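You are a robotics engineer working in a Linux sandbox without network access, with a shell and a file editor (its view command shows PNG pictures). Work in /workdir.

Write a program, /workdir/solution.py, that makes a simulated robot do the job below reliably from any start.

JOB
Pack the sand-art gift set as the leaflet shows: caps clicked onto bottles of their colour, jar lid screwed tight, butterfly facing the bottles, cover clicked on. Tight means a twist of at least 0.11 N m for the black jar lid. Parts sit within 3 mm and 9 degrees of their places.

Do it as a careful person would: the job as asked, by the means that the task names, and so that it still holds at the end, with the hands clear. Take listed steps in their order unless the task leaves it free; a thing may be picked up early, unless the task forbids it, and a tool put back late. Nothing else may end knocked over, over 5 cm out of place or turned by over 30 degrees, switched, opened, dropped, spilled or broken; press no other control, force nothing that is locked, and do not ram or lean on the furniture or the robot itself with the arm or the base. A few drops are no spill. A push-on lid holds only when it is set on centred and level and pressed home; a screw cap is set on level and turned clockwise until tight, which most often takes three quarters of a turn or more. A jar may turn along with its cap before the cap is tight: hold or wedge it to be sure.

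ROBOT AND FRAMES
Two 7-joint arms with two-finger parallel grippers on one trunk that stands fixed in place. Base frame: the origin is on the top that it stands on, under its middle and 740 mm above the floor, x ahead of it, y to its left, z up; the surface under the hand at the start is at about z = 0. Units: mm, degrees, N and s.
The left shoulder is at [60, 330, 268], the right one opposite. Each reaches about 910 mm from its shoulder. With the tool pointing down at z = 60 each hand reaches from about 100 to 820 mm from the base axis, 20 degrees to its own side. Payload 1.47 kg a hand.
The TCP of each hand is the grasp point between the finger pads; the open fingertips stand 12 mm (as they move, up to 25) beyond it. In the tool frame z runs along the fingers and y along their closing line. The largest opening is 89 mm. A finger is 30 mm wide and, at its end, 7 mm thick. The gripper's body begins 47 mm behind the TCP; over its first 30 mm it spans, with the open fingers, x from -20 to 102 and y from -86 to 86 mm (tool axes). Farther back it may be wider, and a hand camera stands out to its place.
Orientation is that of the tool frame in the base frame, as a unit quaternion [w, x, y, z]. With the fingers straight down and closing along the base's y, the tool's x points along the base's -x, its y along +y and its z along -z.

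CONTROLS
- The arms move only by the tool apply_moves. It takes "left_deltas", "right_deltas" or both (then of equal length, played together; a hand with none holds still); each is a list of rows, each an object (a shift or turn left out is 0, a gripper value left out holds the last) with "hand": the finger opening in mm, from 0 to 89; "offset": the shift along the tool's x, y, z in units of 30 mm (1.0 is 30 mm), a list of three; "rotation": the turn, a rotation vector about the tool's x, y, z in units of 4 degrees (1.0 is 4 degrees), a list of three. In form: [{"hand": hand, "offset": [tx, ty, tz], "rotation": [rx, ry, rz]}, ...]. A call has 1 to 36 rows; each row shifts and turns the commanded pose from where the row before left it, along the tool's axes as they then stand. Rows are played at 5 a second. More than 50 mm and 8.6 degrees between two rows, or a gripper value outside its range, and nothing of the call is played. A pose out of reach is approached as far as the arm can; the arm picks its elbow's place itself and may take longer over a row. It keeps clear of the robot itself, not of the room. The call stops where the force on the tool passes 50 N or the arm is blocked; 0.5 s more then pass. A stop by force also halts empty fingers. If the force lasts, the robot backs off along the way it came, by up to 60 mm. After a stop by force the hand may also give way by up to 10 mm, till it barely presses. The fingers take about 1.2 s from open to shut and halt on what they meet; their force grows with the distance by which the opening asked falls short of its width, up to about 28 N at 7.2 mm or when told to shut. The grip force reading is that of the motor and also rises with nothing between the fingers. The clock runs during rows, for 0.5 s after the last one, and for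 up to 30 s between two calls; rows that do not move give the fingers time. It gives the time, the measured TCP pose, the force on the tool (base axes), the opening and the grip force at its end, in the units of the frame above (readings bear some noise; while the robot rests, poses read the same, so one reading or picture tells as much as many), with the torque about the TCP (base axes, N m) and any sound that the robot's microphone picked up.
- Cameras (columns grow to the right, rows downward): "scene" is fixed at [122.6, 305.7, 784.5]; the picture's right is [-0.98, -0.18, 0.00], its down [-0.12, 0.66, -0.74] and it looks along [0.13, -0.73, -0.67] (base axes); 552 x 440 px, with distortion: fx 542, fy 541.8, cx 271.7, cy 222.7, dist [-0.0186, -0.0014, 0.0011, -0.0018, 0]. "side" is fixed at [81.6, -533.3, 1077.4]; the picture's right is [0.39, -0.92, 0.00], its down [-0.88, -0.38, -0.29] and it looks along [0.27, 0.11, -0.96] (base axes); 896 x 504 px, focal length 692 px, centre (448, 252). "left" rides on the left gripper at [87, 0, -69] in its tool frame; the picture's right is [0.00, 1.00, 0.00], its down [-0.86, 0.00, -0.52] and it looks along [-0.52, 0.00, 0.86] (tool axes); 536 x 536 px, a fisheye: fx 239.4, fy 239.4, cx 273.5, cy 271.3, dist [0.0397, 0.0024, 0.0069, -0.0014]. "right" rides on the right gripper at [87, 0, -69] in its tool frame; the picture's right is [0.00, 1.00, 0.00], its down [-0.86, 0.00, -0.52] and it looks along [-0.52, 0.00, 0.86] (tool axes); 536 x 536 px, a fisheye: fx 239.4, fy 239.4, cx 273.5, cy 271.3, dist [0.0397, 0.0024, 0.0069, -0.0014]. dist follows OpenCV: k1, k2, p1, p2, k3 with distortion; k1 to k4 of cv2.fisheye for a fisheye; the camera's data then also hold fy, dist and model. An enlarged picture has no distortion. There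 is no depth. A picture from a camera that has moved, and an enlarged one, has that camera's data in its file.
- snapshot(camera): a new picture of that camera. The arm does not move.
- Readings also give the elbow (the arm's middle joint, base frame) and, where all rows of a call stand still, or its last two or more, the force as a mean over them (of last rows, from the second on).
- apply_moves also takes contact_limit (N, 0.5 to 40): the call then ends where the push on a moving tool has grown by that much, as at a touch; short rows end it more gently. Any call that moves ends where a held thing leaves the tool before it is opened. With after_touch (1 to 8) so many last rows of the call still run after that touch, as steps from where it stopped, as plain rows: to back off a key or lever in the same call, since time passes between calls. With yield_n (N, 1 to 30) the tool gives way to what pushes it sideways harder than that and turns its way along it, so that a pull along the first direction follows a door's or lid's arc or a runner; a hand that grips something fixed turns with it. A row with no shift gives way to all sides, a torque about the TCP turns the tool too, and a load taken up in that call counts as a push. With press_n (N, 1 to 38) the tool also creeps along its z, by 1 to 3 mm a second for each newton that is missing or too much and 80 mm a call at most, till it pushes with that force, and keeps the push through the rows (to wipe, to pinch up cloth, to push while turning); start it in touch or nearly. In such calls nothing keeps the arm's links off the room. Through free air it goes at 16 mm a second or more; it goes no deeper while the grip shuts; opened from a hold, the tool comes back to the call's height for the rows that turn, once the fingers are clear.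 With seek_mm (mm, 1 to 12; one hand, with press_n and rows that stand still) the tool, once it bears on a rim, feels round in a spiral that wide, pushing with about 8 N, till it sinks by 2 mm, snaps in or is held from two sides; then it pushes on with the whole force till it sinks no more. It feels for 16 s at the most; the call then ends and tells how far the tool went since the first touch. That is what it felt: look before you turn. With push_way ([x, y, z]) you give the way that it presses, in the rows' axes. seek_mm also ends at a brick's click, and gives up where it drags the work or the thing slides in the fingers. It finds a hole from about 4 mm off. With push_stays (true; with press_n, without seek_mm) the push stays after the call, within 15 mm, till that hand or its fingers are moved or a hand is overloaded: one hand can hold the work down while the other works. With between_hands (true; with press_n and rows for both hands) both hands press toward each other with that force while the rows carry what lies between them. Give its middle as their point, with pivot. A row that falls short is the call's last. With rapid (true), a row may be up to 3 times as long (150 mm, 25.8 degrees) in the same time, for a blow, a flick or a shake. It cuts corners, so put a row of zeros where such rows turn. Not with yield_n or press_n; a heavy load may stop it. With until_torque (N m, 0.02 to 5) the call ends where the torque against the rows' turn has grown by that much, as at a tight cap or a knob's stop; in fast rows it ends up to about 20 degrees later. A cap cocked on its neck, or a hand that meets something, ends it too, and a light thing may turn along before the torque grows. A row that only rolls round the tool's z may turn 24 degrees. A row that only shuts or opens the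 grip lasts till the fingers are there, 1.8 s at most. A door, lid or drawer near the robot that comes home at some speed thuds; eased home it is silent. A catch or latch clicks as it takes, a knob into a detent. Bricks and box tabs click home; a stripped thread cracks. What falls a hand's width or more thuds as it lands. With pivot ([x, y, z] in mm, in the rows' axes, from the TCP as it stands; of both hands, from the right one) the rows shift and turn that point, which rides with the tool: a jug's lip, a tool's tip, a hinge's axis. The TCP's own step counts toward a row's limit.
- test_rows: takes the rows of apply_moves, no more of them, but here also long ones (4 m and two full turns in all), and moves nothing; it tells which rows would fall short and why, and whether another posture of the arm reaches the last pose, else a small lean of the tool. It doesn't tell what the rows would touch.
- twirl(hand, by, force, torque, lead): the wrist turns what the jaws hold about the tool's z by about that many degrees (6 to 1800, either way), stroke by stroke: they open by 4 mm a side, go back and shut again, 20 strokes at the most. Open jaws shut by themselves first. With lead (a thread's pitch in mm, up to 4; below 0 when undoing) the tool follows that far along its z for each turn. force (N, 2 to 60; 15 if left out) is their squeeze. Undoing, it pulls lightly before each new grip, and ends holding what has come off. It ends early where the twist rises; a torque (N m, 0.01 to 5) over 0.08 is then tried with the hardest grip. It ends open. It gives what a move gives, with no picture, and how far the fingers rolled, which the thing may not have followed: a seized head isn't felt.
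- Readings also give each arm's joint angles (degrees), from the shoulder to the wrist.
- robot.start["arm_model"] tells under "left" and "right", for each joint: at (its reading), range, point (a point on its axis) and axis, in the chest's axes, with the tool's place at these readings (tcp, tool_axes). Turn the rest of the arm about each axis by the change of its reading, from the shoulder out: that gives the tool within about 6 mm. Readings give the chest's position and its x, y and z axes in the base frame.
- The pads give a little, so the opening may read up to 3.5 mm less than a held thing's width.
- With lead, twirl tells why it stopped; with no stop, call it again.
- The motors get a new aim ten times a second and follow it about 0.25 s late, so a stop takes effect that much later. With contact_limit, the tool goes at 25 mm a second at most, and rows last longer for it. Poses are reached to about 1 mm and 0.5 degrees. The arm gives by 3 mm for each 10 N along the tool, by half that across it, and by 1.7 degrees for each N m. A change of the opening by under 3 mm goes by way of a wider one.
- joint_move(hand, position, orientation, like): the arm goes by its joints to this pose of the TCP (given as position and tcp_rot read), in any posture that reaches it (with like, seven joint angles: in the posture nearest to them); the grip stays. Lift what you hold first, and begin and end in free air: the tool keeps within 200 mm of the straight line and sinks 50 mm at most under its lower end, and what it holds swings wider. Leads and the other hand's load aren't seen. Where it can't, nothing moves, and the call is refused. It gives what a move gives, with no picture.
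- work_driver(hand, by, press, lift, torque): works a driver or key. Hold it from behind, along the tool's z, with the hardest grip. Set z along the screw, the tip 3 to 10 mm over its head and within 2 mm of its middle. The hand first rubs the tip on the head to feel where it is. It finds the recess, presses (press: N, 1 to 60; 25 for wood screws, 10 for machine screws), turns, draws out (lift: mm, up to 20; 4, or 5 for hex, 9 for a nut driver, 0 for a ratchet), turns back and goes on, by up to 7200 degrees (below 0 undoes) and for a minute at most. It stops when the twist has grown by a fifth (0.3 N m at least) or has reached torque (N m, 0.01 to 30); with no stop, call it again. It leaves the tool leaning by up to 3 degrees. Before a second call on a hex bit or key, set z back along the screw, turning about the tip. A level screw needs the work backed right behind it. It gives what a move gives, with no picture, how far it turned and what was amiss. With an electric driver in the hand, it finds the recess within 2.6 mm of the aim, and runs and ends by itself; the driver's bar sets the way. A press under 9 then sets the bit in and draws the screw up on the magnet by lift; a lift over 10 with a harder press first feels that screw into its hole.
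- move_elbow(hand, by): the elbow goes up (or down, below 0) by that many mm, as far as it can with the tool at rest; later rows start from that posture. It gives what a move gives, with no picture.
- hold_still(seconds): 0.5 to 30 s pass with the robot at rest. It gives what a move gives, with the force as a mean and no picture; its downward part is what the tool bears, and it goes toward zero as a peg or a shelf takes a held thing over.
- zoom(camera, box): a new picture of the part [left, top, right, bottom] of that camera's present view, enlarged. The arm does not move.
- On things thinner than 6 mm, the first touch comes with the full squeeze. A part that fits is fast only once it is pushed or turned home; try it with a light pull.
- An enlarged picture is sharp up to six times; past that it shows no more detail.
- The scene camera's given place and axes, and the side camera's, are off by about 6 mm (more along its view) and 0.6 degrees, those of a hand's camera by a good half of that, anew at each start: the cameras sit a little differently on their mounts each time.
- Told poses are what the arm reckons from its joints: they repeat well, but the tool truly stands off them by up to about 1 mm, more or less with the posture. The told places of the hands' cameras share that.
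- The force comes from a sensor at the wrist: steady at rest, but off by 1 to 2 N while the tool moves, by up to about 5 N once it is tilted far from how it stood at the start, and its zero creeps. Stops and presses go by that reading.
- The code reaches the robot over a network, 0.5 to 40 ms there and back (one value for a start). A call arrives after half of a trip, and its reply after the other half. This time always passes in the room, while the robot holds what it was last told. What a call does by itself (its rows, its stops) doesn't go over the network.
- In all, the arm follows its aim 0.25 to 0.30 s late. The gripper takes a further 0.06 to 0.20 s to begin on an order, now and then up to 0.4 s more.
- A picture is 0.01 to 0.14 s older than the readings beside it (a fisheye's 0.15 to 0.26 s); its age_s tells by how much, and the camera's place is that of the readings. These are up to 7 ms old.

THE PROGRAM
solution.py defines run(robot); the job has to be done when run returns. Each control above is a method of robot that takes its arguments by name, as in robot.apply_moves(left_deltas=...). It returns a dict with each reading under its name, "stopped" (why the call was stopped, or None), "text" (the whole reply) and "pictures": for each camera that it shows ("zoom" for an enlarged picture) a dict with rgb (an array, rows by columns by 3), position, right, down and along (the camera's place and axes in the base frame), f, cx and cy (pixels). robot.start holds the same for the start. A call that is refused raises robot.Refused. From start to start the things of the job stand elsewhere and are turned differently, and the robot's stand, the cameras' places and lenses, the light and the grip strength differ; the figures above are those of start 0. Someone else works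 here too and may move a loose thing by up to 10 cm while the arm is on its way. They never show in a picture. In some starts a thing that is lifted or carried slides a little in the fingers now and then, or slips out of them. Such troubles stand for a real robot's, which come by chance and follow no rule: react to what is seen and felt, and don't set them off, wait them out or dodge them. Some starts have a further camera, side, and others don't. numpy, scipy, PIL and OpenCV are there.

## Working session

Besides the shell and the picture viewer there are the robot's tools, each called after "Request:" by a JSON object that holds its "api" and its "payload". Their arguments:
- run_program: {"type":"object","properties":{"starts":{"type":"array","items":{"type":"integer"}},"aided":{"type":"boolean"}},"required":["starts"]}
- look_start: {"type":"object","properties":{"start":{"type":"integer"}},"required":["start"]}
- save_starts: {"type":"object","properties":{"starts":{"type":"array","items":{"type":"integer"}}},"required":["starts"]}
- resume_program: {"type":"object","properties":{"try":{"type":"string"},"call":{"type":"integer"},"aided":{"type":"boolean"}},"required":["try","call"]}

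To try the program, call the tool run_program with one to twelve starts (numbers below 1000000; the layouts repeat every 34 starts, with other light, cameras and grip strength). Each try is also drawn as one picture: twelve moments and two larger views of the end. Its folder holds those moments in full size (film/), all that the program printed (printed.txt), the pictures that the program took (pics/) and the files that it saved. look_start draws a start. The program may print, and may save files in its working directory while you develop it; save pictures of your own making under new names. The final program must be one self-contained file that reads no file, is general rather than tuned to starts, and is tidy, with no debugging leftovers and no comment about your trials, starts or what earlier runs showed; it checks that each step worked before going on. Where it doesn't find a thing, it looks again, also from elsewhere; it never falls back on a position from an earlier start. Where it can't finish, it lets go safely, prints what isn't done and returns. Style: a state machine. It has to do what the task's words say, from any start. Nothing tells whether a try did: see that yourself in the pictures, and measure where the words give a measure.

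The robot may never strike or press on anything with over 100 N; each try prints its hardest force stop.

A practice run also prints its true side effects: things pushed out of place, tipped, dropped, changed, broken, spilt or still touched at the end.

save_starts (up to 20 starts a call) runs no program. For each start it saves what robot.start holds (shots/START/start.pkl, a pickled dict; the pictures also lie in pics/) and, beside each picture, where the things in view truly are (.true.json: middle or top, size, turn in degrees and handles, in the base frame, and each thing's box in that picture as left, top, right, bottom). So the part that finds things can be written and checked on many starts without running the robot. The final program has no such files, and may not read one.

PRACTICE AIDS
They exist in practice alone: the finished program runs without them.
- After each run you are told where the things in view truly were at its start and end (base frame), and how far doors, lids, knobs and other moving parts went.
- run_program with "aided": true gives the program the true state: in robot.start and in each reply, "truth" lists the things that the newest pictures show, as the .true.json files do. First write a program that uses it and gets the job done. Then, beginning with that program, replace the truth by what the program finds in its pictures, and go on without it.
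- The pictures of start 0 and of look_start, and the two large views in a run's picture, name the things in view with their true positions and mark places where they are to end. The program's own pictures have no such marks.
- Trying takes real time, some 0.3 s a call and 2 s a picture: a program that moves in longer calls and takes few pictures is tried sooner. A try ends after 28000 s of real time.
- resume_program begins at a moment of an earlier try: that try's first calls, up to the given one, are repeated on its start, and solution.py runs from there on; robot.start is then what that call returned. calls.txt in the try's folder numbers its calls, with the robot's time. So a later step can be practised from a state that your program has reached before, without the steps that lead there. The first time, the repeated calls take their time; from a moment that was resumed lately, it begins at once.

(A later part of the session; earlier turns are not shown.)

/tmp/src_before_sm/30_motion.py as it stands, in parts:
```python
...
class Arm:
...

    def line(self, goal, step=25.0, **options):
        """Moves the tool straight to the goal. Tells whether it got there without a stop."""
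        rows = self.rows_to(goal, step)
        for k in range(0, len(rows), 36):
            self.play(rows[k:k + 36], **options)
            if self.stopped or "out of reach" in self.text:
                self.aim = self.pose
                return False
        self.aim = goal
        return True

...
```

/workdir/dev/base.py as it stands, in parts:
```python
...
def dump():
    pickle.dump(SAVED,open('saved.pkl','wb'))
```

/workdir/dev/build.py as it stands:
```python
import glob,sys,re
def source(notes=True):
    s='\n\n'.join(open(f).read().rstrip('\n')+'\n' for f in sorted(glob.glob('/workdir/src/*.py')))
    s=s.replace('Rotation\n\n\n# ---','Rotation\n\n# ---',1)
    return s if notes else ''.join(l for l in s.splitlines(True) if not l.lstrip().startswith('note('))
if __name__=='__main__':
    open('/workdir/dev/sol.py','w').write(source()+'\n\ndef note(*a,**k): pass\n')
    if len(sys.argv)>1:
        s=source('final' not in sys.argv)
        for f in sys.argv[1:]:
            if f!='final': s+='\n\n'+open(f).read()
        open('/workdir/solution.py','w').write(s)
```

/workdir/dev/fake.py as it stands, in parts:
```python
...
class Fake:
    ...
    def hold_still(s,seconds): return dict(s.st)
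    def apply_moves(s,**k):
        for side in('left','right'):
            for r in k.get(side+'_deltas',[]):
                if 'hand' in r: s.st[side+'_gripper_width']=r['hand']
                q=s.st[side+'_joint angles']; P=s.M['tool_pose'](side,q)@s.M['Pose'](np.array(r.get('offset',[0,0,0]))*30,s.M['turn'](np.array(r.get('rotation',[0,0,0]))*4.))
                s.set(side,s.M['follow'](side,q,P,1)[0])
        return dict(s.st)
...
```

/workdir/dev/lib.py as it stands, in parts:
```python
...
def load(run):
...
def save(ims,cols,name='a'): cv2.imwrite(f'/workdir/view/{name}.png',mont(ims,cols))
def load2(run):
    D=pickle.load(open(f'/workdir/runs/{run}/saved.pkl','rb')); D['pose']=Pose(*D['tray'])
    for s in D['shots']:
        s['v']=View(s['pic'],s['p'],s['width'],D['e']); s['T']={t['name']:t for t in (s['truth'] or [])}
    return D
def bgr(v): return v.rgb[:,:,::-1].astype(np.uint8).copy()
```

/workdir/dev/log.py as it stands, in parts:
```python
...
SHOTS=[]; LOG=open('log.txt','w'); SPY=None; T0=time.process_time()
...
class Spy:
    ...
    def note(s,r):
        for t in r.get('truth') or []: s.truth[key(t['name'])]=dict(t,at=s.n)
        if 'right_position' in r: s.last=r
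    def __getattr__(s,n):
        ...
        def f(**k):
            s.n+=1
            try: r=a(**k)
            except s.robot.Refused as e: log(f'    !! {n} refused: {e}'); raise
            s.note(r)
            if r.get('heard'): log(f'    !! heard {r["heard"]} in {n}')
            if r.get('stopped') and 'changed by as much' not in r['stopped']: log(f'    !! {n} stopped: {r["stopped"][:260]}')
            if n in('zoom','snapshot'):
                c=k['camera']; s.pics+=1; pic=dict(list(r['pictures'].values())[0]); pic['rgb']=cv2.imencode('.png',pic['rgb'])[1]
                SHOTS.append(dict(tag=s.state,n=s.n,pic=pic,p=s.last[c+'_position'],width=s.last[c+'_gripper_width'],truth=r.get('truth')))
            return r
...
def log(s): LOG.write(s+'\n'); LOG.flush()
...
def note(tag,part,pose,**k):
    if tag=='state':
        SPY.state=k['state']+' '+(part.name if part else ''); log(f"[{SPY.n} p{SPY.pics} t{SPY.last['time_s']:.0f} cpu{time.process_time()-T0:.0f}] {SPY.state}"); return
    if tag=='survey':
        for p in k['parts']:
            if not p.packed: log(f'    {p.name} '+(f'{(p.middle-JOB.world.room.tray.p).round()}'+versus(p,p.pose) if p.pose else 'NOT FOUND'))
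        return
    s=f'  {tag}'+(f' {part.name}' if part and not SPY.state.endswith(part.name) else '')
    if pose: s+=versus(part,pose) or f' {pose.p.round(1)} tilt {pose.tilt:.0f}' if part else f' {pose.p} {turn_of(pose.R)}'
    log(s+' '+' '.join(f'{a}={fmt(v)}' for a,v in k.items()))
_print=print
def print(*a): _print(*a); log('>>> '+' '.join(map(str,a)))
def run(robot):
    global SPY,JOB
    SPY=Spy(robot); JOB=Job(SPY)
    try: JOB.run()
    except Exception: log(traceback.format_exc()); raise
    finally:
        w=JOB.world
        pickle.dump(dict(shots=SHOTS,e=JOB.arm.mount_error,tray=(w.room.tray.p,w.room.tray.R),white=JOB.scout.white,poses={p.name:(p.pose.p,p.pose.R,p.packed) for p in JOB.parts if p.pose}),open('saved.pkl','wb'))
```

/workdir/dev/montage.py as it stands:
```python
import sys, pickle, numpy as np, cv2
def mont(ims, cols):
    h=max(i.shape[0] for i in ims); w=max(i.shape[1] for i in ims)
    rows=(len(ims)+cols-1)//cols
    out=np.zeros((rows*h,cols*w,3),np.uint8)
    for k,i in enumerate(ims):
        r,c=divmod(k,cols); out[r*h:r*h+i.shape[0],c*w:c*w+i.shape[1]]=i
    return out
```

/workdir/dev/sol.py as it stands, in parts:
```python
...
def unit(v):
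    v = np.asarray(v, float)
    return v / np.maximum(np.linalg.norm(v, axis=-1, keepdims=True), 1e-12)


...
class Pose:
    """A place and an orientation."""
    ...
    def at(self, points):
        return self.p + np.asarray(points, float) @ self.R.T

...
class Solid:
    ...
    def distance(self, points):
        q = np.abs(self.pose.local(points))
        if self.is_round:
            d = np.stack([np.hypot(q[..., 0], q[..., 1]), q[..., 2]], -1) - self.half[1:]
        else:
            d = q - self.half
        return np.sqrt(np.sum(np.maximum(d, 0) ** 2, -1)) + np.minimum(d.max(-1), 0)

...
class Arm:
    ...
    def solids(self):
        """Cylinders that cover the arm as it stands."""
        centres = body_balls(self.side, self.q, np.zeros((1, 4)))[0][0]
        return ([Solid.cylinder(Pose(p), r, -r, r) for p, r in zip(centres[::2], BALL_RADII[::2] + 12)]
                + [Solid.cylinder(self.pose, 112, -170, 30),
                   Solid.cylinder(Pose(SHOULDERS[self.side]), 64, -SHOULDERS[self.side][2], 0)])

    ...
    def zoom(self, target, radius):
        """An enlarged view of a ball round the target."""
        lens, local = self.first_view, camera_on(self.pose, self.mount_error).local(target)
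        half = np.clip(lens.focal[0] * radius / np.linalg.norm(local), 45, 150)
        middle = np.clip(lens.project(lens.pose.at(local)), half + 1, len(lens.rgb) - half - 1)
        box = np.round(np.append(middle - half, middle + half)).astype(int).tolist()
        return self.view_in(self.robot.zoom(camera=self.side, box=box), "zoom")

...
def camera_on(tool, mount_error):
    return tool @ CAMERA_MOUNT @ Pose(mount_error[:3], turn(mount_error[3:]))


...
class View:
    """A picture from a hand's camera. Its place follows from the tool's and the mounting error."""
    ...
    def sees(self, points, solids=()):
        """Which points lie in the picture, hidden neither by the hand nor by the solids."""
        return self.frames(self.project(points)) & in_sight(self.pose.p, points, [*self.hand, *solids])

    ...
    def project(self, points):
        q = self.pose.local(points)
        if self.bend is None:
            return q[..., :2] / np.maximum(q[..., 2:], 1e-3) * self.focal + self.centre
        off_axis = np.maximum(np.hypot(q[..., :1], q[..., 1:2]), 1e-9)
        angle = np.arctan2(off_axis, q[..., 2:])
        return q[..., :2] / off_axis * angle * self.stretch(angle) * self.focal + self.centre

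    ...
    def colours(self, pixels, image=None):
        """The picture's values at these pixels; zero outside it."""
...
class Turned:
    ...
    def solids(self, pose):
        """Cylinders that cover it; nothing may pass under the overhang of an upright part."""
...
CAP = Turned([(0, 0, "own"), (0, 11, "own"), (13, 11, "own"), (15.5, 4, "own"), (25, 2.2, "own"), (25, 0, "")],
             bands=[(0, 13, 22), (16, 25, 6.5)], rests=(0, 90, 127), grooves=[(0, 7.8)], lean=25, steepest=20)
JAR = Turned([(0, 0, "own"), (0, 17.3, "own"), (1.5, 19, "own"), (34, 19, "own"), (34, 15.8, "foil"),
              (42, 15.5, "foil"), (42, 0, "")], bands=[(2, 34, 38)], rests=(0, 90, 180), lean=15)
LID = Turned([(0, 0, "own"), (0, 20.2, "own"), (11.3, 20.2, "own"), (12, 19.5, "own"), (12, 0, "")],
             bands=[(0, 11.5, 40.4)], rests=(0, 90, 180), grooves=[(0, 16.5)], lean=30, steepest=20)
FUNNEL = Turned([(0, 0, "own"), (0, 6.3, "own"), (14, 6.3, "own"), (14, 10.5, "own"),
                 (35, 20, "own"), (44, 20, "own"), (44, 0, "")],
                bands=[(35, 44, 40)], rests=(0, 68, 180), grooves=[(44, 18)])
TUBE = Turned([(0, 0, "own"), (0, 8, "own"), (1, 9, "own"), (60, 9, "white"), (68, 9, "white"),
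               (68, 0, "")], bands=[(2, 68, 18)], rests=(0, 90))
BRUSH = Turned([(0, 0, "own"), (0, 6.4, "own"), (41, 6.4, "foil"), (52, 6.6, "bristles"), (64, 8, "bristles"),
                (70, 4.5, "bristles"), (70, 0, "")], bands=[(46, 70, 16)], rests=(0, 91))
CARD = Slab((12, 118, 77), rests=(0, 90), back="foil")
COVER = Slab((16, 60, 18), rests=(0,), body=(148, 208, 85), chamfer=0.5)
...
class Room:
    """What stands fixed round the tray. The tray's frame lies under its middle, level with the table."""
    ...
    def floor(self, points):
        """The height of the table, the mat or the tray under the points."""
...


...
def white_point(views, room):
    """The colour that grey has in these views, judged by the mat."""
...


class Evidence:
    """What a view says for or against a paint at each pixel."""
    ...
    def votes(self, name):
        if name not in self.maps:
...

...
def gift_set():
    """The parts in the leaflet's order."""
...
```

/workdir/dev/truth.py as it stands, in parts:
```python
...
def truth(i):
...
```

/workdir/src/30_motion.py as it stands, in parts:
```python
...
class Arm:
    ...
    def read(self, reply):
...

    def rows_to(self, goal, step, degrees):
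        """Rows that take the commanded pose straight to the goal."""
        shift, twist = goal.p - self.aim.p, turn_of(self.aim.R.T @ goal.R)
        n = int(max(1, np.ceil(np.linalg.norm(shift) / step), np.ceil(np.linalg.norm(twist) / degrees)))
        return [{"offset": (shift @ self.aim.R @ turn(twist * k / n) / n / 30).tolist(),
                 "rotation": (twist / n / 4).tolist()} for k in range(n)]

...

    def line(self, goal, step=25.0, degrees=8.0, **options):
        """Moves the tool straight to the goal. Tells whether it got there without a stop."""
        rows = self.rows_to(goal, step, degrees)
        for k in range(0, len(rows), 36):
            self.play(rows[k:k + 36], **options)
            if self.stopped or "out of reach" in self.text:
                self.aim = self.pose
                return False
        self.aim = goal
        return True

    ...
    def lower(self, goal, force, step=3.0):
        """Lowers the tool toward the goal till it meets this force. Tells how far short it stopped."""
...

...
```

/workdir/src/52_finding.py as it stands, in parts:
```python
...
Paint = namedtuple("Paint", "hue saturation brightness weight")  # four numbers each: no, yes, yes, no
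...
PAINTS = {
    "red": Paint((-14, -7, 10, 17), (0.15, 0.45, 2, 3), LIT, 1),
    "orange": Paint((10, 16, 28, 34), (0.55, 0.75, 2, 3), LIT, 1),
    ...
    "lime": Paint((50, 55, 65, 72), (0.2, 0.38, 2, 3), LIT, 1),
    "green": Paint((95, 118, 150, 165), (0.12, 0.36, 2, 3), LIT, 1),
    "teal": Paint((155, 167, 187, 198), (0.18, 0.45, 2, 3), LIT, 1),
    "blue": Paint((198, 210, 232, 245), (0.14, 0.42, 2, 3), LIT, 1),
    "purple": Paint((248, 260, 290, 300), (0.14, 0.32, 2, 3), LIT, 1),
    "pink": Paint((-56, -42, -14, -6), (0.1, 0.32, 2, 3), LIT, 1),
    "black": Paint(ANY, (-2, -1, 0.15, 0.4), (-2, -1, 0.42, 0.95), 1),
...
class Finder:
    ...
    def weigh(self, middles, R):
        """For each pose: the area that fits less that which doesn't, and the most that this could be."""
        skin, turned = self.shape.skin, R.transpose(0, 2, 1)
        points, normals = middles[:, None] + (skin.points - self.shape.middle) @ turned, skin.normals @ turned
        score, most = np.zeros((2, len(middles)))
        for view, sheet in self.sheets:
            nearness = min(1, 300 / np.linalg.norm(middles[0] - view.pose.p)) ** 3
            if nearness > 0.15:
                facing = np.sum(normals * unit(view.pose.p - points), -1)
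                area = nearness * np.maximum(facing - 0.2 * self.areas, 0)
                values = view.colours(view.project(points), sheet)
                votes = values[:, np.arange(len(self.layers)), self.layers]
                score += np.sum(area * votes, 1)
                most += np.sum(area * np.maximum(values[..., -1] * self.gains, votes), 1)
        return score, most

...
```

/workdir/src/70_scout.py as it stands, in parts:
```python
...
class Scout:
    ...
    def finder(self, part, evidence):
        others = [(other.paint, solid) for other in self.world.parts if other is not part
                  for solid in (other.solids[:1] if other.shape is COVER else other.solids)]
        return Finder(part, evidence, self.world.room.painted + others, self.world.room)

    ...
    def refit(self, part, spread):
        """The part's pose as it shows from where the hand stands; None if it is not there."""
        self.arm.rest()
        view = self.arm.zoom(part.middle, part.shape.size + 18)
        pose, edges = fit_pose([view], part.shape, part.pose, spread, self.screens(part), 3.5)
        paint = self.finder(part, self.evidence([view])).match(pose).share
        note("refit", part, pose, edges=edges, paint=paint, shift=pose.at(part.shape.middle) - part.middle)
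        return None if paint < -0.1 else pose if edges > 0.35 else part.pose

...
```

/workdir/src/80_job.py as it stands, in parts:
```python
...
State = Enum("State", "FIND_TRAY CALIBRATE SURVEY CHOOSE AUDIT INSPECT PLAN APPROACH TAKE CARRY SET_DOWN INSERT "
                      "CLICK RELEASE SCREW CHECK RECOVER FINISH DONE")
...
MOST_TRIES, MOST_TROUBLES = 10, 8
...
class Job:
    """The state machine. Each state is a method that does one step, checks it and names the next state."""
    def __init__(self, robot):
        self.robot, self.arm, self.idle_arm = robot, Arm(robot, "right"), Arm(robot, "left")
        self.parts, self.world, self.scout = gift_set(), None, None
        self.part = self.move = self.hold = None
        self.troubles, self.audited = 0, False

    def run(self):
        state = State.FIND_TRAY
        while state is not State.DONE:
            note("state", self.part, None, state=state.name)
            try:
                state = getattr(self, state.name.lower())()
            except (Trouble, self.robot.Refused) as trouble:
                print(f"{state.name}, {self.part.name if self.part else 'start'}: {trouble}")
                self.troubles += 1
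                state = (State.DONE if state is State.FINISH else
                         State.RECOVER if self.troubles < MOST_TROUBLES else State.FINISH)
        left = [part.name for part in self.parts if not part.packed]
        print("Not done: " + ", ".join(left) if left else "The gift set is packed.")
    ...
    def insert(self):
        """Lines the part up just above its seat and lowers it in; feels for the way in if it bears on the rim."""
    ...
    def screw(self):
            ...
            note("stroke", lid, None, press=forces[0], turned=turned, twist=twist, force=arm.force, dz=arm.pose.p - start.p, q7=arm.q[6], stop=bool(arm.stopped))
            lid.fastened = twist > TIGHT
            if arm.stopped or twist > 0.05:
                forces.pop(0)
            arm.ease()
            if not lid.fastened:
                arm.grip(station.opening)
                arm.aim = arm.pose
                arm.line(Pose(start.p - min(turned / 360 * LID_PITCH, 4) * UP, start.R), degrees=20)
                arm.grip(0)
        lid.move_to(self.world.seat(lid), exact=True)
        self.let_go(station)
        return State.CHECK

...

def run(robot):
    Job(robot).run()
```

```bash
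cd /workdir && sed -n '/INSPECT red cap/,/CHOOSE yellow cap/p' runs/025_start5/log.txt | cut -c1-200 | head -34; sed -n '/INSPECT lid/,$p' runs/025_start5/log.txt | cut -c1-200 | head -50
```

```text
[233 p51 t272 cpu30] INSPECT red cap
  inspect err[ 0.7 -0.5  0.1] tilt 0/0 edges=0.91 paint=0.95
  settled err[ 0.7 -0.5 -0.1] tilt 0/0 
[240 p53 t278 cpu32] PLAN red cap
  plan move=c41 h15 w22 p0 t0/0 r10/28 lift80/40 open32 seat doubtful=None
[240 p53 t278 cpu33] APPROACH red cap
  refit err[-0.  -0.4 -0.1] tilt 0/0 edges=0.96 paint=0.90 shift=[-0.76  0.16  0.  ]
  gone shares={'green cap': 0.87, 'pink cap': 0.84, 'brush': 0.76}
[246 p55 t285 cpu33] TAKE red cap
  grasp err[-0.   0.6 -0.1] tilt 0/1 width=21.60 wanted=22 force=[0.  0.4 0.3]
[253 p55 t295 cpu33] CARRY red cap
  in hand err[-0.4 -0.   0.3] tilt 0/1 share=0.88 x=[-0.01  0.21  0.18 -0.29  0.12]
[256 p56 t298 cpu33] INSERT red cap
  in hand err[-0.3  0.2  0.6] tilt 0/1 share=0.87 x=[-0.15  0.15  0.04 -0.1   0.08]
  seat share=0.89 x=[-0.37  1.02]
    !! heard snap in apply_moves
  insert err[-0.2  0.5  0.2] tilt 0/0 short=0.69 force=[-0.4 -0.2  0.6] sounds=snap
[265 p57 t307 cpu33] CLICK red cap
  click err[-0.1 -0.   0.7] tilt 0/1 force=[-4.  -1.7 13.1] sounds=snap
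[267 p57 t309 cpu33] RELEASE red cap
[269 p57 t312 cpu33] CHECK red cap
  refit err[-0.6 -0.3  0.9] tilt 0/0 edges=0.95 paint=0.74 shift=[0.1  0.45 1.37]
  packed err[-0.6 -0.3 -0.5] tilt 0/0 
[271 p58 t313 cpu33] CHOOSE red cap
[271 p58 t313 cpu33] INSPECT yellow cap
  inspect err[0.4 0.4 0.8] tilt 0/0 edges=0.91 paint=0.95
  settled err[0.4 0.2 0.1] tilt 0/0 
[278 p60 t322 cpu35] PLAN yellow cap
  plan move=c64 h18 w22 p10 t10/10 r22/12 lift40/40 open32 seat doubtful=None
[278 p60 t322 cpu35] APPROACH yellow cap
  refit err[ 0.7 -0.5  0.1] tilt 0/0 edges=0.96 paint=0.91 shift=[ 0.34 -0.65  0.01]
  gone shares={'blue cap': 0.9, 'pink cap': 0.0, 'lid': 0.88, 'tube': 0.61}
[283 p62 t327 cpu36] TAKE yellow cap
  grasp err[-0.3 -0.5  0.1] tilt 0/0 width=22.10 wanted=22 force=[ 0.5 -0.4  0.3]
[483 p98 t554 cpu56] INSPECT lid
  inspect err[ 1.2 -0.   0.3] tilt 3/0 edges=0.94 paint=0.96
  settled err[0.7 0.  0.3] tilt 0/0 
[490 p100 t563 cpu57] PLAN lid
  plan move=c79 h23 w40 p10 t10/10 r37/9 lift40/50 open50 seat doubtful=None
[490 p100 t563 cpu58] APPROACH lid
  refit err[ 0.3 -0.5  0.2] tilt 0/0 edges=0.99 paint=0.95 shift=[-0.36 -0.56 -0.12]
  gone shares={'tube': 0.38}
[495 p102 t568 cpu58] TAKE lid
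  grasp err[ 0.3 -0.5  0.2] tilt 0/0 width=39.60 wanted=40.40 force=[ 0.3 -0.6  0.2]
[502 p102 t577 cpu58] CARRY lid
  in hand err[-0.5 -1.   0.9] tilt 1/0 share=1.00 x=[-0.11 -0.52  0.08  1.65  0.03]
[506 p103 t582 cpu59] INSERT lid
  in hand err[ 0.1 -1.2 -0.2] tilt 0/2 share=1.00 x=[ 0.26 -0.32  0.02 -0.33  0.02]
  seat share=0.98 x=[-1.46 -1.43]
  insert err[ 0.4 -1.1  0.4] tilt 0/1 short=4.35 force=[-0.3  0.1  0.8] sounds=
[515 p104 t591 cpu59] RELEASE lid
[517 p104 t594 cpu59] SCREW lid
  refit err[-0.5 -0.4 -0. ] tilt 0/0 edges=0.99 paint=0.88 shift=[-1.55  0.04 -0.06]
  grasp err[-0.5 -0.4 -0. ] tilt 0/0 width=40.00 wanted=40.40 force=[ 0.2 -0.2  0.2]
  stroke press=8 turned=150.25 twist=0.00 force=[ 0.6 -1.2  7.5] dz=[ 1.69  0.93 -0.7 ] q7=148.70 stop=False
  stroke press=8 turned=300.28 twist=0.00 force=[ 0.9 -0.5  6.8] dz=[ 1.69  1.43 -2.2 ] q7=148.80 stop=False
  stroke press=8 turned=450.19 twist=0.00 force=[-0.5 -1.5  9.8] dz=[ 1.99  1.43 -4.1 ] q7=148.80 stop=False
    !! apply_moves stopped: stopped in row 12 (right hand): the torque grew by the amount asked; the commanded pose is now the measured one
  stroke press=8 turned=534.06 twist=-0.01 force=[-0.2 -0.2  1.1] dz=[ 1.09  1.53 -3.7 ] q7=83.50 stop=True
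  stroke press=20 turned=579.25 twist=0.02 force=[-3.3 -2.9 20.4] dz=[  3.09   1.43 -12.8 ] q7=45.30 stop=False
    !! apply_moves refused: row 1 steps farther than a row can; nothing moved
>>> SCREW, lid: row 1 steps farther than a row can; nothing moved
[551 p105 t655 cpu59] RECOVER lid
[552 p105 t658 cpu59] SURVEY lid
    lid [-166.  212.   18.] err[-125.5  141.7  -39.8] tilt 0/0
    funnel [-207.  220.   34.] err[0.2 0.1 0.2] tilt 0/0
    tube [-226. -224.   34.] err[0.2 0.6 0. ] tilt 0/0
    brush [-145.  -12.   47.] err[ 0.2 -0.3  0.2] tilt 0/0
    card [-146.  260.   51.] err[-0.1  1.7 -0.3] tilt 0/0
    cover [  5. 247. 106.]
[575 p112 t682 cpu67] CHOOSE lid
[575 p112 t682 cpu67] INSPECT lid
  inspect err[-125.9  152.7  -49.6] tilt 88/0 edges=0.33 paint=0.28
>>> INSPECT, lid: not where it was seen
[584 p114 t700 cpu68] RECOVER lid
[585 p114 t703 cpu68] SURVEY lid
    lid [-169. -324.   21.] err[-128.8 -394.4  -36.8] tilt 71/0
    funnel [-207.  220.   34.] err[ 0.9 -0.3  0.2] tilt 0/0
    tube [-226. -225.   34.] err[ 0.3 -0.6  0. ] tilt 0/0
    brush [-144.  -13.   47.] err[ 1.2 -1.   0.2] tilt 0/0
    card [-145.  259.   51.] err[ 0.5  1.2 -0.3] tilt 0/0
    cover [  6. 246. 106.]
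[607 p121 t724 cpu75] CHOOSE lid
[607 p121 t724 cpu75] INSPECT lid
```

```bash
cd /workdir && cat >> dev/lib.py <<'EOF'
import glob
def load3(run):
    D=pickle.load(open(glob.glob(f'/workdir/runs/{run}*')[0]+'/saved.pkl','rb')); D['pose']=Pose(*D['tray'])
    for s in D['shots']:
        s['pic']['rgb']=cv2.imdecode(s['pic']['rgb'],1)
        s['v']=View(s['pic'],s['p'],s['width'],D['e']); s['T']={tkey(t['name']):t for t in (s['truth'] or [])}
    return D
def tkey(n):
    w=n.split(); return w[0]+' '+w[-1] if w[-1] in('bottle','cap') else 'card' if 'card' in n else w[-1]
def label(im,t,size=None):
    if size: im=cv2.resize(im,(size,size),interpolation=cv2.INTER_AREA)
    cv2.putText(im,t,(4,14),0,.45,(0,0,0),3); cv2.putText(im,t,(4,14),0,.45,(255,255,255),1); return im
EOF
cat > dev/pics.py <<'EOF'
from lib import *
# usage: pics.py run size cols idx...
D=load3(sys.argv[1]); size=int(sys.argv[2]); ims=[]
for a in sys.argv[4:]:
    idx=[int(a)] if a.lstrip('-').isdigit() else [i for i,s in enumerate(D['shots']) if s['tag'].startswith(a)]
    for i in idx: s=D['shots'][i]; ims.append(label(bgr(s['v']),f"{i} n{s['n']} {s['tag']}",size))
save(ims,int(sys.argv[3])); print(D['white'])
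EOF
cd dev && python3 pics.py 025_start2 330 4 'APPROACH green bottle' 'CHECK red bottle' 'CHECK pink' 61 62
```

```text
[120.92 118.   108.22]
```

View /workdir/view/a.png

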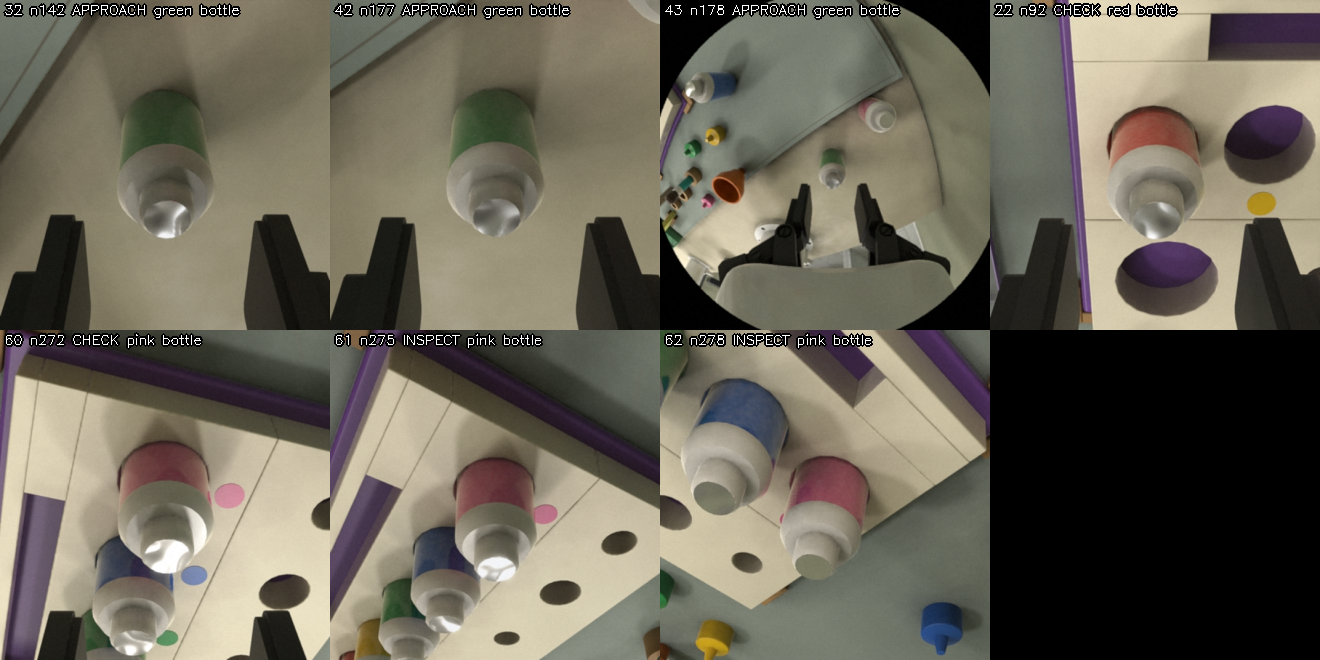

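```bash
cd /workdir/dev && cat > v2.py <<'EOF'
from lib import *
for run in sys.argv[1:]:
  D=load3(run); room=Room(D['pose'])
  for i,s in enumerate(D['shots']):
    w=s['tag'].split(' ',1)
    if w[0] in('APPROACH','CHECK') and s['v'].bend is None and w[1] in s['T']:
        p=next(q for q in gift_set() if q.name==w[1]); t=s['T'][w[1]]
        if t['tilt']>3 or p.shape in(CARD,COVER): continue
        pose=Pose(np.array(t['centre'])-p.shape.middle); v=s['v']; E=Evidence(v,D['white']); sk=p.shape.skin; pts=pose.at(sk.points)
        ok=(np.sum(unit(sk.normals)*unit(v.pose.p-pts),1)>.35)&v.sees(pts)&(pts[:,2]>room.floor(pts)+1)
        hsv=v.colours(v.project(pts),E.hsv); o=''
        for n in('own','white','bristles'):
            m=ok&(sk.paints==n)
            if m.any(): o+=f" {n} {np.median(hsv[m],0).round(2)} v{v.colours(v.project(pts[m]),E.votes(p.paint if n=='own' else n)).mean():.2f}"
        print(i,s['tag'],o)
EOF
python3 v2.py 025_start2 025_start5 | grep bottle
```

```text
18 APPROACH red bottle  own [6.69 0.54 1.04] v1.00 white [21.57  0.02  1.31] v0.25
22 CHECK red bottle  own [7.69 0.49 0.95] v0.93 white [40.81  0.05  0.92] v0.11
25 APPROACH yellow bottle  own [44.4   0.69  1.34] v0.99 white [25.54  0.02  1.29] v0.24
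29 CHECK yellow bottle  own [42.33  0.6   0.74] v0.95 white [46.7   0.08  0.84] v0.02
32 APPROACH green bottle  own [103.01   0.31   0.53] v-0.28 white [47.07  0.09  0.77] v-0.03
42 APPROACH green bottle  own [107.06   0.3    0.54] v-0.11 white [46.    0.06  0.86] v0.06
46 CHECK green bottle  own [111.81   0.29   0.55] v0.27 white [31.69  0.03  1.03] v0.17
49 APPROACH blue bottle  own [218.02   0.44   0.68] v0.95 white [57.    0.06  0.91] v0.11
53 CHECK blue bottle  own [224.15   0.31   0.65] v0.34 white [34.58  0.03  1.05] v0.18
56 APPROACH pink bottle  own [-19.9    0.45   0.92] v0.83 white [38.58  0.03  1.17] v0.22
60 CHECK pink bottle  own [-6.63  0.38  0.7 ] v-0.42 white [56.54  0.08  0.84] v0.03
16 APPROACH red bottle  own [4.29 0.5  0.88] v0.97 white [38.96  0.05  1.15] v0.23
20 CHECK red bottle  own [5.65 0.5  0.92] v0.97 white [27.09  0.04  0.98] v0.11
23 APPROACH yellow bottle  own [44.71  0.59  0.99] v0.94 white [35.47  0.05  1.17] v0.23
27 CHECK yellow bottle  own [40.7   0.54  0.76] v0.70 white [24.66  0.04  0.93] v0.10
30 APPROACH green bottle  own [134.82   0.36   0.66] v0.91 white [45.18  0.08  1.02] v0.13
34 CHECK green bottle  own [108.88   0.26   0.52] v0.06 white [21.07  0.04  0.98] v0.12
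39 APPROACH blue bottle  own [221.07   0.58   1.15] v1.00 white [27.48  0.03  1.31] v0.26
43 CHECK blue bottle  own [222.51   0.31   0.64] v0.11 white [26.83  0.03  1.01] v0.17
46 APPROACH pink bottle  own [-23.59   0.45   1.23] v1.00 white [13.35  0.03  1.37] v0.26
50 CHECK pink bottle  own [-10.4    0.34   0.81] v0.04 white [0.44 0.03 1.14] v0.19
```

```bash
cd /workdir/dev && cat > v3.py <<'EOF'
from lib import *
import os
S={}
for run in sorted(glob.glob('/workdir/runs/01[89]_*')+glob.glob('/workdir/runs/02[5-9]_*')+glob.glob('/workdir/runs/0[3-9]*')):
  run=os.path.basename(run)
  if not os.path.exists(f'/workdir/runs/{run}/saved.pkl'): continue
  D=load2(run) if run<'02' else load3(run); room=Room(D['pose'])
  white=D.get('white')
  if white is None: white=white_point([s['v'] for s in D['shots'] if s['tag']=='survey'],room)
  for s in D['shots']:
    T={tkey(n):t for n,t in s['T'].items()}; v=s['v']; E=None
    for p in gift_set():
        t=T.get(p.name)
        if not t or t['tilt']>3 or p.shape in(CARD,COVER): continue
        pose=Pose(np.array(t['centre'])-p.shape.middle); sk=p.shape.skin; pts=pose.at(sk.points)
        if np.linalg.norm(pose.p-v.pose.p)>380: continue
        others=[x for q in gift_set() if q.name!=p.name and q.name in T and q.shape not in(CARD,COVER) for x in q.shape.solids(Pose(np.array(T[q.name]['centre'])-q.shape.middle))]
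        m=(np.sum(unit(sk.normals)*unit(v.pose.p-pts),1)>.4)&v.sees(pts,others+room.furniture)&(sk.paints=='own')
        if m.sum()<10: continue
        E=E or Evidence(v,white)
        S.setdefault((p.name,bool(room.floor(pose.p)>30)),[]).append(np.median(v.colours(v.project(pts[m]),E.hsv),0))
for k in sorted(S):
    a=np.array(S[k]); print(k,len(a),'hue',np.percentile(a[:,0],[1,5,50,95,99]).round(0),'sat',np.percentile(a[:,1],[1,5,50]).round(2),'val',np.percentile(a[:,2],[5,50,95,99]).round(2))
EOF
python3 v3.py
```

```text
('blue bottle', False) 67 hue [217. 217. 221. 221. 222.] sat [0.42 0.45 0.55] val [0.56 0.79 0.99 1.17]
('blue bottle', True) 54 hue [222. 222. 225. 232. 234.] sat [0.18 0.19 0.33] val [0.53 0.64 0.85 1.02]
('blue cap', False) 125 hue [218. 219. 220. 221. 222.] sat [0.53 0.58 0.64] val [0.71 0.99 1.24 1.32]
('blue cap', True) 34 hue [220. 220. 221. 223. 223.] sat [0.5  0.51 0.62] val [0.85 1.13 1.32 1.34]
('brush', False) 81 hue [159. 161. 168. 177. 177.] sat [0.4  0.42 0.56] val [0.5  0.55 0.78 0.87]
('funnel', False) 157 hue [18. 19. 23. 24. 25.] sat [0.66 0.73 0.89] val [0.63 0.76 0.98 1.13]
('green bottle', False) 76 hue [104. 115. 137. 139. 140.] sat [0.31 0.34 0.44] val [0.52 0.65 0.81 0.92]
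('green bottle', True) 60 hue [108. 109. 117. 123. 131.] sat [0.22 0.23 0.31] val [0.52 0.63 0.79 0.9 ]
('green cap', False) 186 hue [132. 135. 139. 140. 141.] sat [0.42 0.45 0.53] val [0.59 0.84 1.   1.05]
('green cap', True) 39 hue [134. 134. 137. 139. 140.] sat [0.41 0.42 0.54] val [0.58 0.91 1.04 1.09]
('jar', False) 151 hue [38. 39. 40. 43. 46.] sat [0.09 0.2  0.46] val [0.7  0.89 1.14 1.36]
('jar', True) 13 hue [35. 37. 38. 40. 40.] sat [0.48 0.48 0.52] val [0.73 0.92 1.09 1.12]
('lid', False) 130 hue [ 65.  76. 152. 199. 232.] sat [0.03 0.03 0.04] val [0.25 0.33 0.48 0.73]
('lid', True) 30 hue [ 40.  48. 217. 243. 245.] sat [0.02 0.03 0.04] val [0.28 0.38 0.66 0.69]
('pink bottle', False) 60 hue [-27. -26. -23. -16. -12.] sat [0.34 0.36 0.44] val [0.68 0.91 1.18 1.3 ]
('pink bottle', True) 50 hue [-22. -17.  -8.  -4.  -2.] sat [0.3  0.32 0.38] val [0.7  0.82 1.03 1.31]
('pink cap', False) 161 hue [-28. -28. -26. -20. -19.] sat [0.4  0.43 0.48] val [0.87 1.2  1.39 1.5 ]
('pink cap', True) 29 hue [-27. -26. -24. -23. -22.] sat [0.43 0.44 0.48] val [0.91 1.25 1.44 1.46]
('red bottle', False) 55 hue [2. 2. 4. 6. 8.] sat [0.43 0.45 0.55] val [0.62 0.78 1.02 1.07]
('red bottle', True) 45 hue [ 4.  5.  7. 10. 12.] sat [0.43 0.45 0.5 ] val [0.73 0.94 1.16 1.19]
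('red cap', False) 139 hue [1. 1. 3. 4. 5.] sat [0.56 0.6  0.67] val [0.87 1.05 1.31 1.42]
('red cap', True) 30 hue [2. 2. 3. 4. 4.] sat [0.6  0.62 0.67] val [0.73 1.21 1.33 1.36]
('tube', False) 109 hue [33. 34. 36. 40. 56.] sat [0.19 0.23 0.28] val [0.55 0.68 0.86 0.98]
('yellow bottle', False) 63 hue [41. 43. 45. 47. 48.] sat [0.53 0.57 0.64] val [0.68 0.96 1.17 1.27]
('yellow bottle', True) 48 hue [42. 42. 43. 45. 45.] sat [0.43 0.47 0.58] val [0.7  0.84 1.05 1.19]
('yellow cap', False) 200 hue [45. 46. 47. 47. 48.] sat [0.62 0.64 0.73] val [0.92 1.25 1.44 1.51]
('yellow cap', True) 33 hue [45. 45. 46. 47. 48.] sat [0.63 0.64 0.75] val [0.82 1.35 1.49 1.5 ]
```

```bash
cd /workdir && python3 - <<'EOF'
def sub(path, old, new, count=1):
    s=open(path).read()
    assert old in s, (path, old)
    open(path,'w').write(s.replace(old,new,count))
f='src/52_finding.py'
sub(f,'"red": Paint((-14, -7, 10, 17)','"red": Paint((-8, -1, 11, 18)')
sub(f,'"green": Paint((95, 118, 150, 165), (0.12, 0.36, 2, 3)','"green": Paint((82, 104, 150, 165), (0.12, 0.31, 2, 3)')
sub(f,'"blue": Paint((198, 210, 232, 245), (0.14, 0.42, 2, 3)','"blue": Paint((198, 210, 235, 248), (0.1, 0.34, 2, 3)')
sub(f,'"pink": Paint((-56, -42, -14, -6)','"pink": Paint((-56, -42, -7, 1)')
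sub(f,'''        score, most = np.zeros((2, len(middles)))
''','''        score, most = np.zeros((2, len(middles)))
        normals = normals * (self.room.insert.distance(points) > 0)[..., None]
''')
sub('src/70_scout.py','''        others = [(other.paint, solid) for other in self.world.parts if other is not part
''','''        others = [(other.paint, solid) for other in self.world.parts
                  if other is not part and (other is not part.host or other.paint == part.paint)
''')
sub('src/70_scout.py','return None if paint < -0.1 else pose if edges > 0.35 else part.pose','return None if paint < 0 and edges + paint < 0.4 else pose if edges > 0.35 else part.pose')
f='src/80_job.py'
sub(f,'''        self.troubles, self.audited = 0, False

    def run(self):
        state = State.FIND_TRAY
        while state is not State.DONE:
            note("state", self.part, None, state=state.name)
            try:
                state = getattr(self, state.name.lower())()
            except (Trouble, self.robot.Refused) as trouble:
                print(f"{state.name}, {self.part.name if self.part else 'start'}: {trouble}")
                self.troubles += 1
                state = (State.DONE if state is State.FINISH else
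                         State.RECOVER if self.troubles < MOST_TROUBLES else State.FINISH)
''','''        self.state, self.troubles, self.audited = State.FIND_TRAY, 0, False

    def run(self):
        while self.state is not State.DONE:
            note("state", self.part, None, state=self.state.name)
            try:
                self.state = getattr(self, self.state.name.lower())()
            except (Trouble, self.robot.Refused) as trouble:
                print(f"{self.state.name}, {self.part.name if self.part else 'start'}: {trouble}")
                self.troubles += 1
                self.state = (State.DONE if self.state is State.FINISH else
                              State.RECOVER if self.troubles < MOST_TROUBLES else State.FINISH)
''')
sub(f,'start.R), degrees=20)','start.R))')
sub('src/30_motion.py','def line(self, goal, step=25.0, degrees=8.0, **options):','def line(self, goal, step=25.0, **options):')
sub('src/30_motion.py','self.rows_to(goal, step, degrees)','self.rows_to(goal, step)')
sub('src/30_motion.py','def rows_to(self, goal, step, degrees):','def rows_to(self, goal, step):')
sub('src/30_motion.py','np.linalg.norm(twist) / degrees','np.linalg.norm(twist) / 8')
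f='dev/log.py'
sub(f,"SPY.state=k['state']+' '+(part.name if part else '');","checkpoint(); SPY.state=k['state']+' '+(part.name if part else '');")
sub(f,"            except s.robot.Refused as e: log(","            except s.robot.Refused as e: s.n-=REFUSED_UNCOUNTED; log(")
sub(f,'''def run(robot):
    global SPY,JOB
    SPY=Spy(robot); JOB=Job(SPY)
    try: JOB.run()
''','''import io
REFUSED_UNCOUNTED=0; RESUME=None; PROBE=None; CK={}
SINGLES='BOTTLE CAP JAR LID FUNNEL TUBE BRUSH CARD COVER'.split()
class Out(pickle.Pickler):
    def persistent_id(s,o):
        if o is SPY: return 'SPY'
        if isinstance(o,View): return 'view'
        if isinstance(o,State): return 'state '+o.name
        if isinstance(o,type) and globals().get(o.__name__) is o and o.__module__==Job.__module__: return o.__name__
        if isinstance(o,(Turned,Slab)): return next(n for n in SINGLES if globals()[n] is o)
class In(pickle.Unpickler):
    def persistent_load(s,n): return s.view if n=='view' else State[n[6:]] if n.startswith('state ') else globals()[n]
def checkpoint():
    b=io.BytesIO(); Out(b).dump(JOB); CK[SPY.n]=b.getvalue()
def restored(run,n):
    import glob
    D=pickle.load(open(glob.glob(f'/workdir/runs/{run}*')[0]+'/saved.pkl','rb')); u=In(io.BytesIO(D['ck'][n])); u.view=D['lens']=View(*D['lens']); SPY.n=n
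    global LENS; LENS=None
    return u.load()
def run(robot):
    global SPY,JOB
    SPY=Spy(robot); JOB=restored(*RESUME) if RESUME else Job(SPY)
    lens=JOB.arm.first_view; cam=camera_on(lens.tool,np.zeros(6)).R
    lens=(dict(rgb=lens.rgb.astype(np.uint8),right=cam[:,0],down=cam[:,1],along=cam[:,2],f=lens.focal[0],fy=lens.focal[1],cx=lens.centre[0],cy=lens.centre[1],dist=lens.bend,model='fisheye'),lens.tool.p,89,np.zeros(6))
    try: PROBE(JOB) if PROBE else JOB.run()
''')
sub(f,"pickle.dump(dict(shots=SHOTS,","pickle.dump(dict(shots=SHOTS,ck=CK,lens=lens,")
EOF
sed -n '540,556p' runs/025_start5/calls.txt | cut -c1-150; tail -2 runs/025_start5/calls.txt | cut -c1-100; tail -3 runs/025_start5/log.txt; ls runs/025_start5; du -sh runs/025_start5; df -h /workdir | tail -1
```

```text
540 633.7 s apply_moves
541 635.8 s apply_moves
542 637.7 s apply_moves
543 640.9 s apply_moves
544 641.6 s apply_moves
545 642.8 s apply_moves
546 644.3 s apply_moves
547 645.9 s apply_moves
548 653.0 s apply_moves
549 653.9 s apply_moves
550 655.4 s apply_moves
551 657.7 s apply_moves
552 659.2 s apply_moves
553 661.5 s joint_move
554 663.7 s joint_move
555 664.7 s hold_still
556 664.7 s snapshot
802 992.3 s joint_move
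803 993.3 s hold_still
>>> PLAN, lid: no way to take it
[802 p169 t988 cpu118] FINISH lid
>>> Not done: lid, funnel, tube, brush, card, cover
calls.txt
film
film.png
log.txt
pics
printed.txt
saved.pkl
solution.py
121M	runs/025_start5
/dev/vda        252G  3.0G   79G   4% /
```

```bash
cd /workdir && sed -i 's/REFUSED_UNCOUNTED=0/REFUSED_UNCOUNTED=1/' dev/log.py && cat > dev/e13.py <<'EOF'
def run(robot):
    robot=Spy(robot); p0=np.array(robot.last['right_position'])
    def st(tag,pic=True):
        r=robot.last; s=f"{tag} d{np.array(r['right_position'])-p0} q7 {r['right_joint angles'][6]} F{r['right_contact_force']} Tz {r['right_torque'][2]} w{r['right_gripper_width']} {'STOP' if r['stopped'] else ''}"
        if pic:
            robot.zoom(camera='right',box=[200,280,350,430]); j,l=robot.truth['jar'],robot.truth['lid']; s+=f" jar {j['yaw']} lid-jar {(l['yaw']-j['yaw'])%360} {l['foot_top_z']}"
        _print(s)
    def mv(rows,**k): robot.apply_moves(right_deltas=rows,**k)
    robot.hold_still(seconds=.5); st('start'); _print(robot.truth['lid'])
    mv([{}]*5,press_n=15); st('press')
    for k in range(3):
        mv([{'rotation':[0,0,.5]}]*4,press_n=15); st('turn15')
    robot.hold_still(seconds=1); st('rest')
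    for k in range(3):
        mv([{'rotation':[0,0,.5]}]*4); st('turn, no press')
    for k in range(3):
        mv([{'rotation':[0,0,.5]}]*4,press_n=20); st('turn20')
    for t in(.1,.14,.18):
        mv([{'rotation':[0,0,-.5]}]*2,press_n=20); st('back')
        mv([{'rotation':[0,0,.4]}]*15,press_n=20,until_torque=t); st(f'until {t}')
EOF
python3 dev/build.py dev/log.py dev/e13.py
```

```text
(no output)
```

Request:
{"api": "resume_program", "payload": {"try": "025_start5", "call": 547, "aided": true}}

```text
start 5: the program ran to its end; ended at 669 s after 36 calls; force stops 0; side effects: gift jar lid is still touched; picture: runs/026_start5/film.png
truly, at the start (base frame, mm): red sand bottle middle [303.0, -351.0, 39.0], turned 93.0 degrees; yellow sand bottle middle [272.0, -305.0, 39.0], turned 102.0 degrees; green sand bottle middle [462.0, -369.0, 39.0], turned 28.0 degrees; blue sand bottle middle [401.0, -503.0, 39.0], turned -167.0 degrees; pink sand bottle middle [457.0, -507.0, 39.0], turned -14.0 degrees; glitter jar middle [561.0, -463.0, 21.0], turned -13.0 degrees; orange funnel middle [209.0, 7.0, 34.0], turned 143.0 degrees; stick tube middle [190.0, -438.0, 34.0], turned -144.0 degrees; teal brush middle [271.0, -225.0, 47.0], turned -90.0 degrees; butterfly card pack middle [271.0, 45.0, 51.0], turned -90.0 degrees; red nozzle cap middle [311.0, -245.0, 25.0], turned 80.0 degrees; yellow nozzle cap middle [330.0, -494.0, 25.0], turned 111.0 degrees; green nozzle cap middle [212.0, -173.0, 25.0], turned -76.0 degrees; blue nozzle cap middle [512.0, -459.0, 25.0], turned 10.0 degrees; pink nozzle cap middle [178.0, -387.0, 13.0], turned -86.0 degrees; black jar lid middle [214.0, -505.0, 18.0], turned -88.0 degrees
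truly, at the end (base frame, mm): red sand bottle middle [437.0, -136.0, 45.0], turned 136.0 degrees; yellow sand bottle middle [438.0, -175.0, 45.0], turned 150.0 degrees; green sand bottle middle [438.0, -213.0, 45.0], turned 106.0 degrees; blue sand bottle middle [438.0, -251.0, 45.0], turned -170.0 degrees; pink sand bottle middle [438.0, -288.0, 45.0], turned 14.0 degrees; glitter jar middle [378.0, -141.0, 39.0], turned -130.0 degrees; orange funnel middle [209.0, 7.0, 34.0], turned 143.0 degrees; stick tube middle [190.0, -438.0, 34.0], turned -144.0 degrees; teal brush middle [271.0, -225.0, 47.0], turned -90.0 degrees; butterfly card pack middle [271.0, 45.0, 51.0], turned -90.0 degrees; red nozzle cap middle [437.0, -136.0, 75.0], turned 1.0 degrees; yellow nozzle cap middle [438.0, -175.0, 75.0], turned -84.0 degrees; green nozzle cap middle [438.0, -213.0, 75.0], turned -22.0 degrees; blue nozzle cap middle [438.0, -251.0, 75.0], turned 96.0 degrees; pink nozzle cap middle [438.0, -288.0, 75.0], turned -10.0 degrees; black jar lid middle [378.0, -141.0, 58.0], turned 42.0 degrees
start d[0. 0. 0.] q7 -0.7 F[0.3, -0.2, 0.0] Tz 0.0 w39.6  jar -94.0 lid-jar 188.0 [52.0, 64.0]
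{'name': 'black jar lid', 'centre': [377.0, -142.0, 58.0], 'size': [40.0, 40.0, 12.0], 'yaw': 94.0, 'tilt': 0, 'foot_top_z': [52.0, 64.0], 'at': 2}
press d[ 1.2  0.5 -0.9] q7 -0.6 F[-3.8, -2.2, 13.5] Tz -0.01 w39.6  jar -94.0 lid-jar 189.0 [52.0, 64.0]
turn15 d[ 1.9  0.7 -1.6] q7 6.8 F[-3.3, -0.1, 12.6] Tz 0.05 w39.6  jar -96.0 lid-jar 184.0 [52.0, 64.0]
turn15 d[ 2.1  1.5 -2. ] q7 15.3 F[-4.2, -0.1, 14.7] Tz 0.06 w39.6  jar -102.0 lid-jar 183.0 [52.0, 64.0]
turn15 d[ 2.4  1.4 -3.7] q7 23.8 F[-0.8, -0.1, 10.9] Tz 0.11 w39.6  jar -103.0 lid-jar 181.0 [52.0, 64.0]
rest d[ 2.4  1.4 -3.7] q7 24.0 F[-1.3, -0.1, 11.3] Tz 0.01 w39.6  jar -103.0 lid-jar 180.0 [52.0, 64.0]
turn, no press d[ 2.6  1.5 -4.4] q7 31.8 F[-2.9, 0.2, 11.7] Tz 0.06 w39.6  jar -109.0 lid-jar 180.0 [52.0, 64.0]
turn, no press d[ 2.5  1.4 -4.3] q7 39.6 F[0.4, -0.1, 9.2] Tz 0.03 w39.6  jar -117.0 lid-jar 180.0 [52.0, 64.0]
turn, no press d[ 2.7  1.5 -4.4] q7 47.2 F[-0.8, -0.2, 11.8] Tz 0.04 w39.6  jar -125.0 lid-jar 181.0 [52.0, 64.0]
turn20 d[ 2.8  1.7 -4.9] q7 55.5 F[-3.4, -0.8, 18.2] Tz 0.11 w39.1  jar -127.0 lid-jar 176.0 [52.0, 64.0]
turn20 d[ 2.8  1.5 -5.1] q7 63.9 F[-5.4, -1.7, 21.6] Tz 0.1 w39.1  jar -131.0 lid-jar 172.0 [52.0, 64.0]
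turn20 d[ 3.   1.5 -5.2] q7 71.5 F[-4.7, -1.2, 20.5] Tz 0.04 w39.1  jar -139.0 lid-jar 172.0 [52.0, 64.0]
back d[ 2.9  1.4 -5.2] q7 68.0 F[-3.9, -2.0, 18.7] Tz -0.09 w39.1  jar -136.0 lid-jar 173.0 [52.0, 64.0]
until 0.1 d[ 2.8  1.6 -4.9] q7 69.2 F[-0.7, -0.9, 2.2] Tz -0.01 w39.1 STOP jar -136.0 lid-jar 172.0 [52.0, 64.0]
back d[ 3.3  1.9 -5.3] q7 65.9 F[-8.8, -5.1, 22.6] Tz -0.09 w39.1  jar -133.0 lid-jar 173.0 [52.0, 64.0]
until 0.14 d[ 3.   1.9 -5. ] q7 67.0 F[-1.3, -1.2, 2.6] Tz 0.0 w39.1 STOP jar -133.0 lid-jar 172.0 [52.0, 64.0]
back d[ 3.1  2.2 -5.3] q7 63.4 F[-8.8, -5.1, 21.1] Tz -0.08 w39.1  jar -130.0 lid-jar 173.0 [52.0, 64.0]
until 0.18 d[ 2.9  2.1 -5. ] q7 65.1 F[-1.5, -1.7, 2.9] Tz 0.01 w39.1 STOP jar -130.0 lid-jar 172.0 [52.0, 64.0]
```

```bash
cd /workdir && grep -E 'calibrated|  seat' runs/025_start5/log.txt && cat > dev/e13.py <<'EOF'
def run(robot):
    robot=Spy(robot); p0=np.array(robot.last['right_position'])
    def st(tag,pic=True):
        r=robot.last; s=f"{tag} d{np.array(r['right_position'])-p0} q7 {r['right_joint angles'][6]} F{r['right_contact_force']} Tz {r['right_torque'][2]} w{r['right_gripper_width']} {'STOP' if r['stopped'] else ''}"
        if pic:
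            robot.zoom(camera='right',box=[200,280,350,430]); j,l=robot.truth['jar'],robot.truth['lid']; s+=f" jar {j['yaw']} lid-jar {(l['yaw']-j['yaw'])%360} {l['foot_top_z']}"
        _print(s)
    def mv(rows,**k): robot.apply_moves(right_deltas=rows,**k)
    def regrip():
        r=robot.last; mv([{'offset':[0,0,-r['right_contact_force'][2]*.01]}]); mv([{'hand':50}]); r=robot.last
        R=Rotation.from_quat(np.roll(r['right_tcp_rot'],-1)).as_matrix(); mv([{'offset':((p0-r['right_position'])@R/30).tolist()}]+[{'rotation':[0,0,-r['right_joint angles'][6]/16]}]*4); mv([{'hand':0}])
    for f,t in((15,.08),(15,.11),(15,.14),(19,.14),(19,.17),(19,.2),(24,.2),(24,.24),(28,.28)):
        mv([{}]*3+[{'rotation':[0,0,1]}]*9,press_n=f,until_torque=t); st(f'press {f} until {t}'); regrip()
EOF
python3 dev/build.py dev/log.py dev/e13.py
```

```text
  calibrated [ 416.52 -213.2     0.01] [0.   0.   0.03] share=0.88 error=[1.74 1.8  5.94 0.27 0.05 0.17]
  seat share=0.97 x=[-0.37  0.01]
  seat share=1.00 x=[-0.21 -0.1 ]
  seat share=1.00 x=[-0.11 -0.34]
  seat share=0.98 x=[-0.18 -0.25]
  seat share=0.99 x=[-0.   -0.09]
  seat share=0.89 x=[-0.37  1.02]
  seat share=0.85 x=[-0.02  1.1 ]
  seat share=0.94 x=[ 0.52 -0.44]
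  seat share=0.93 x=[ 0.54 -0.42]
  seat share=0.94 x=[ 0.57 -0.93]
  seat share=0.98 x=[ 0.13 -0.05]
  seat share=0.98 x=[-1.46 -1.43]
```

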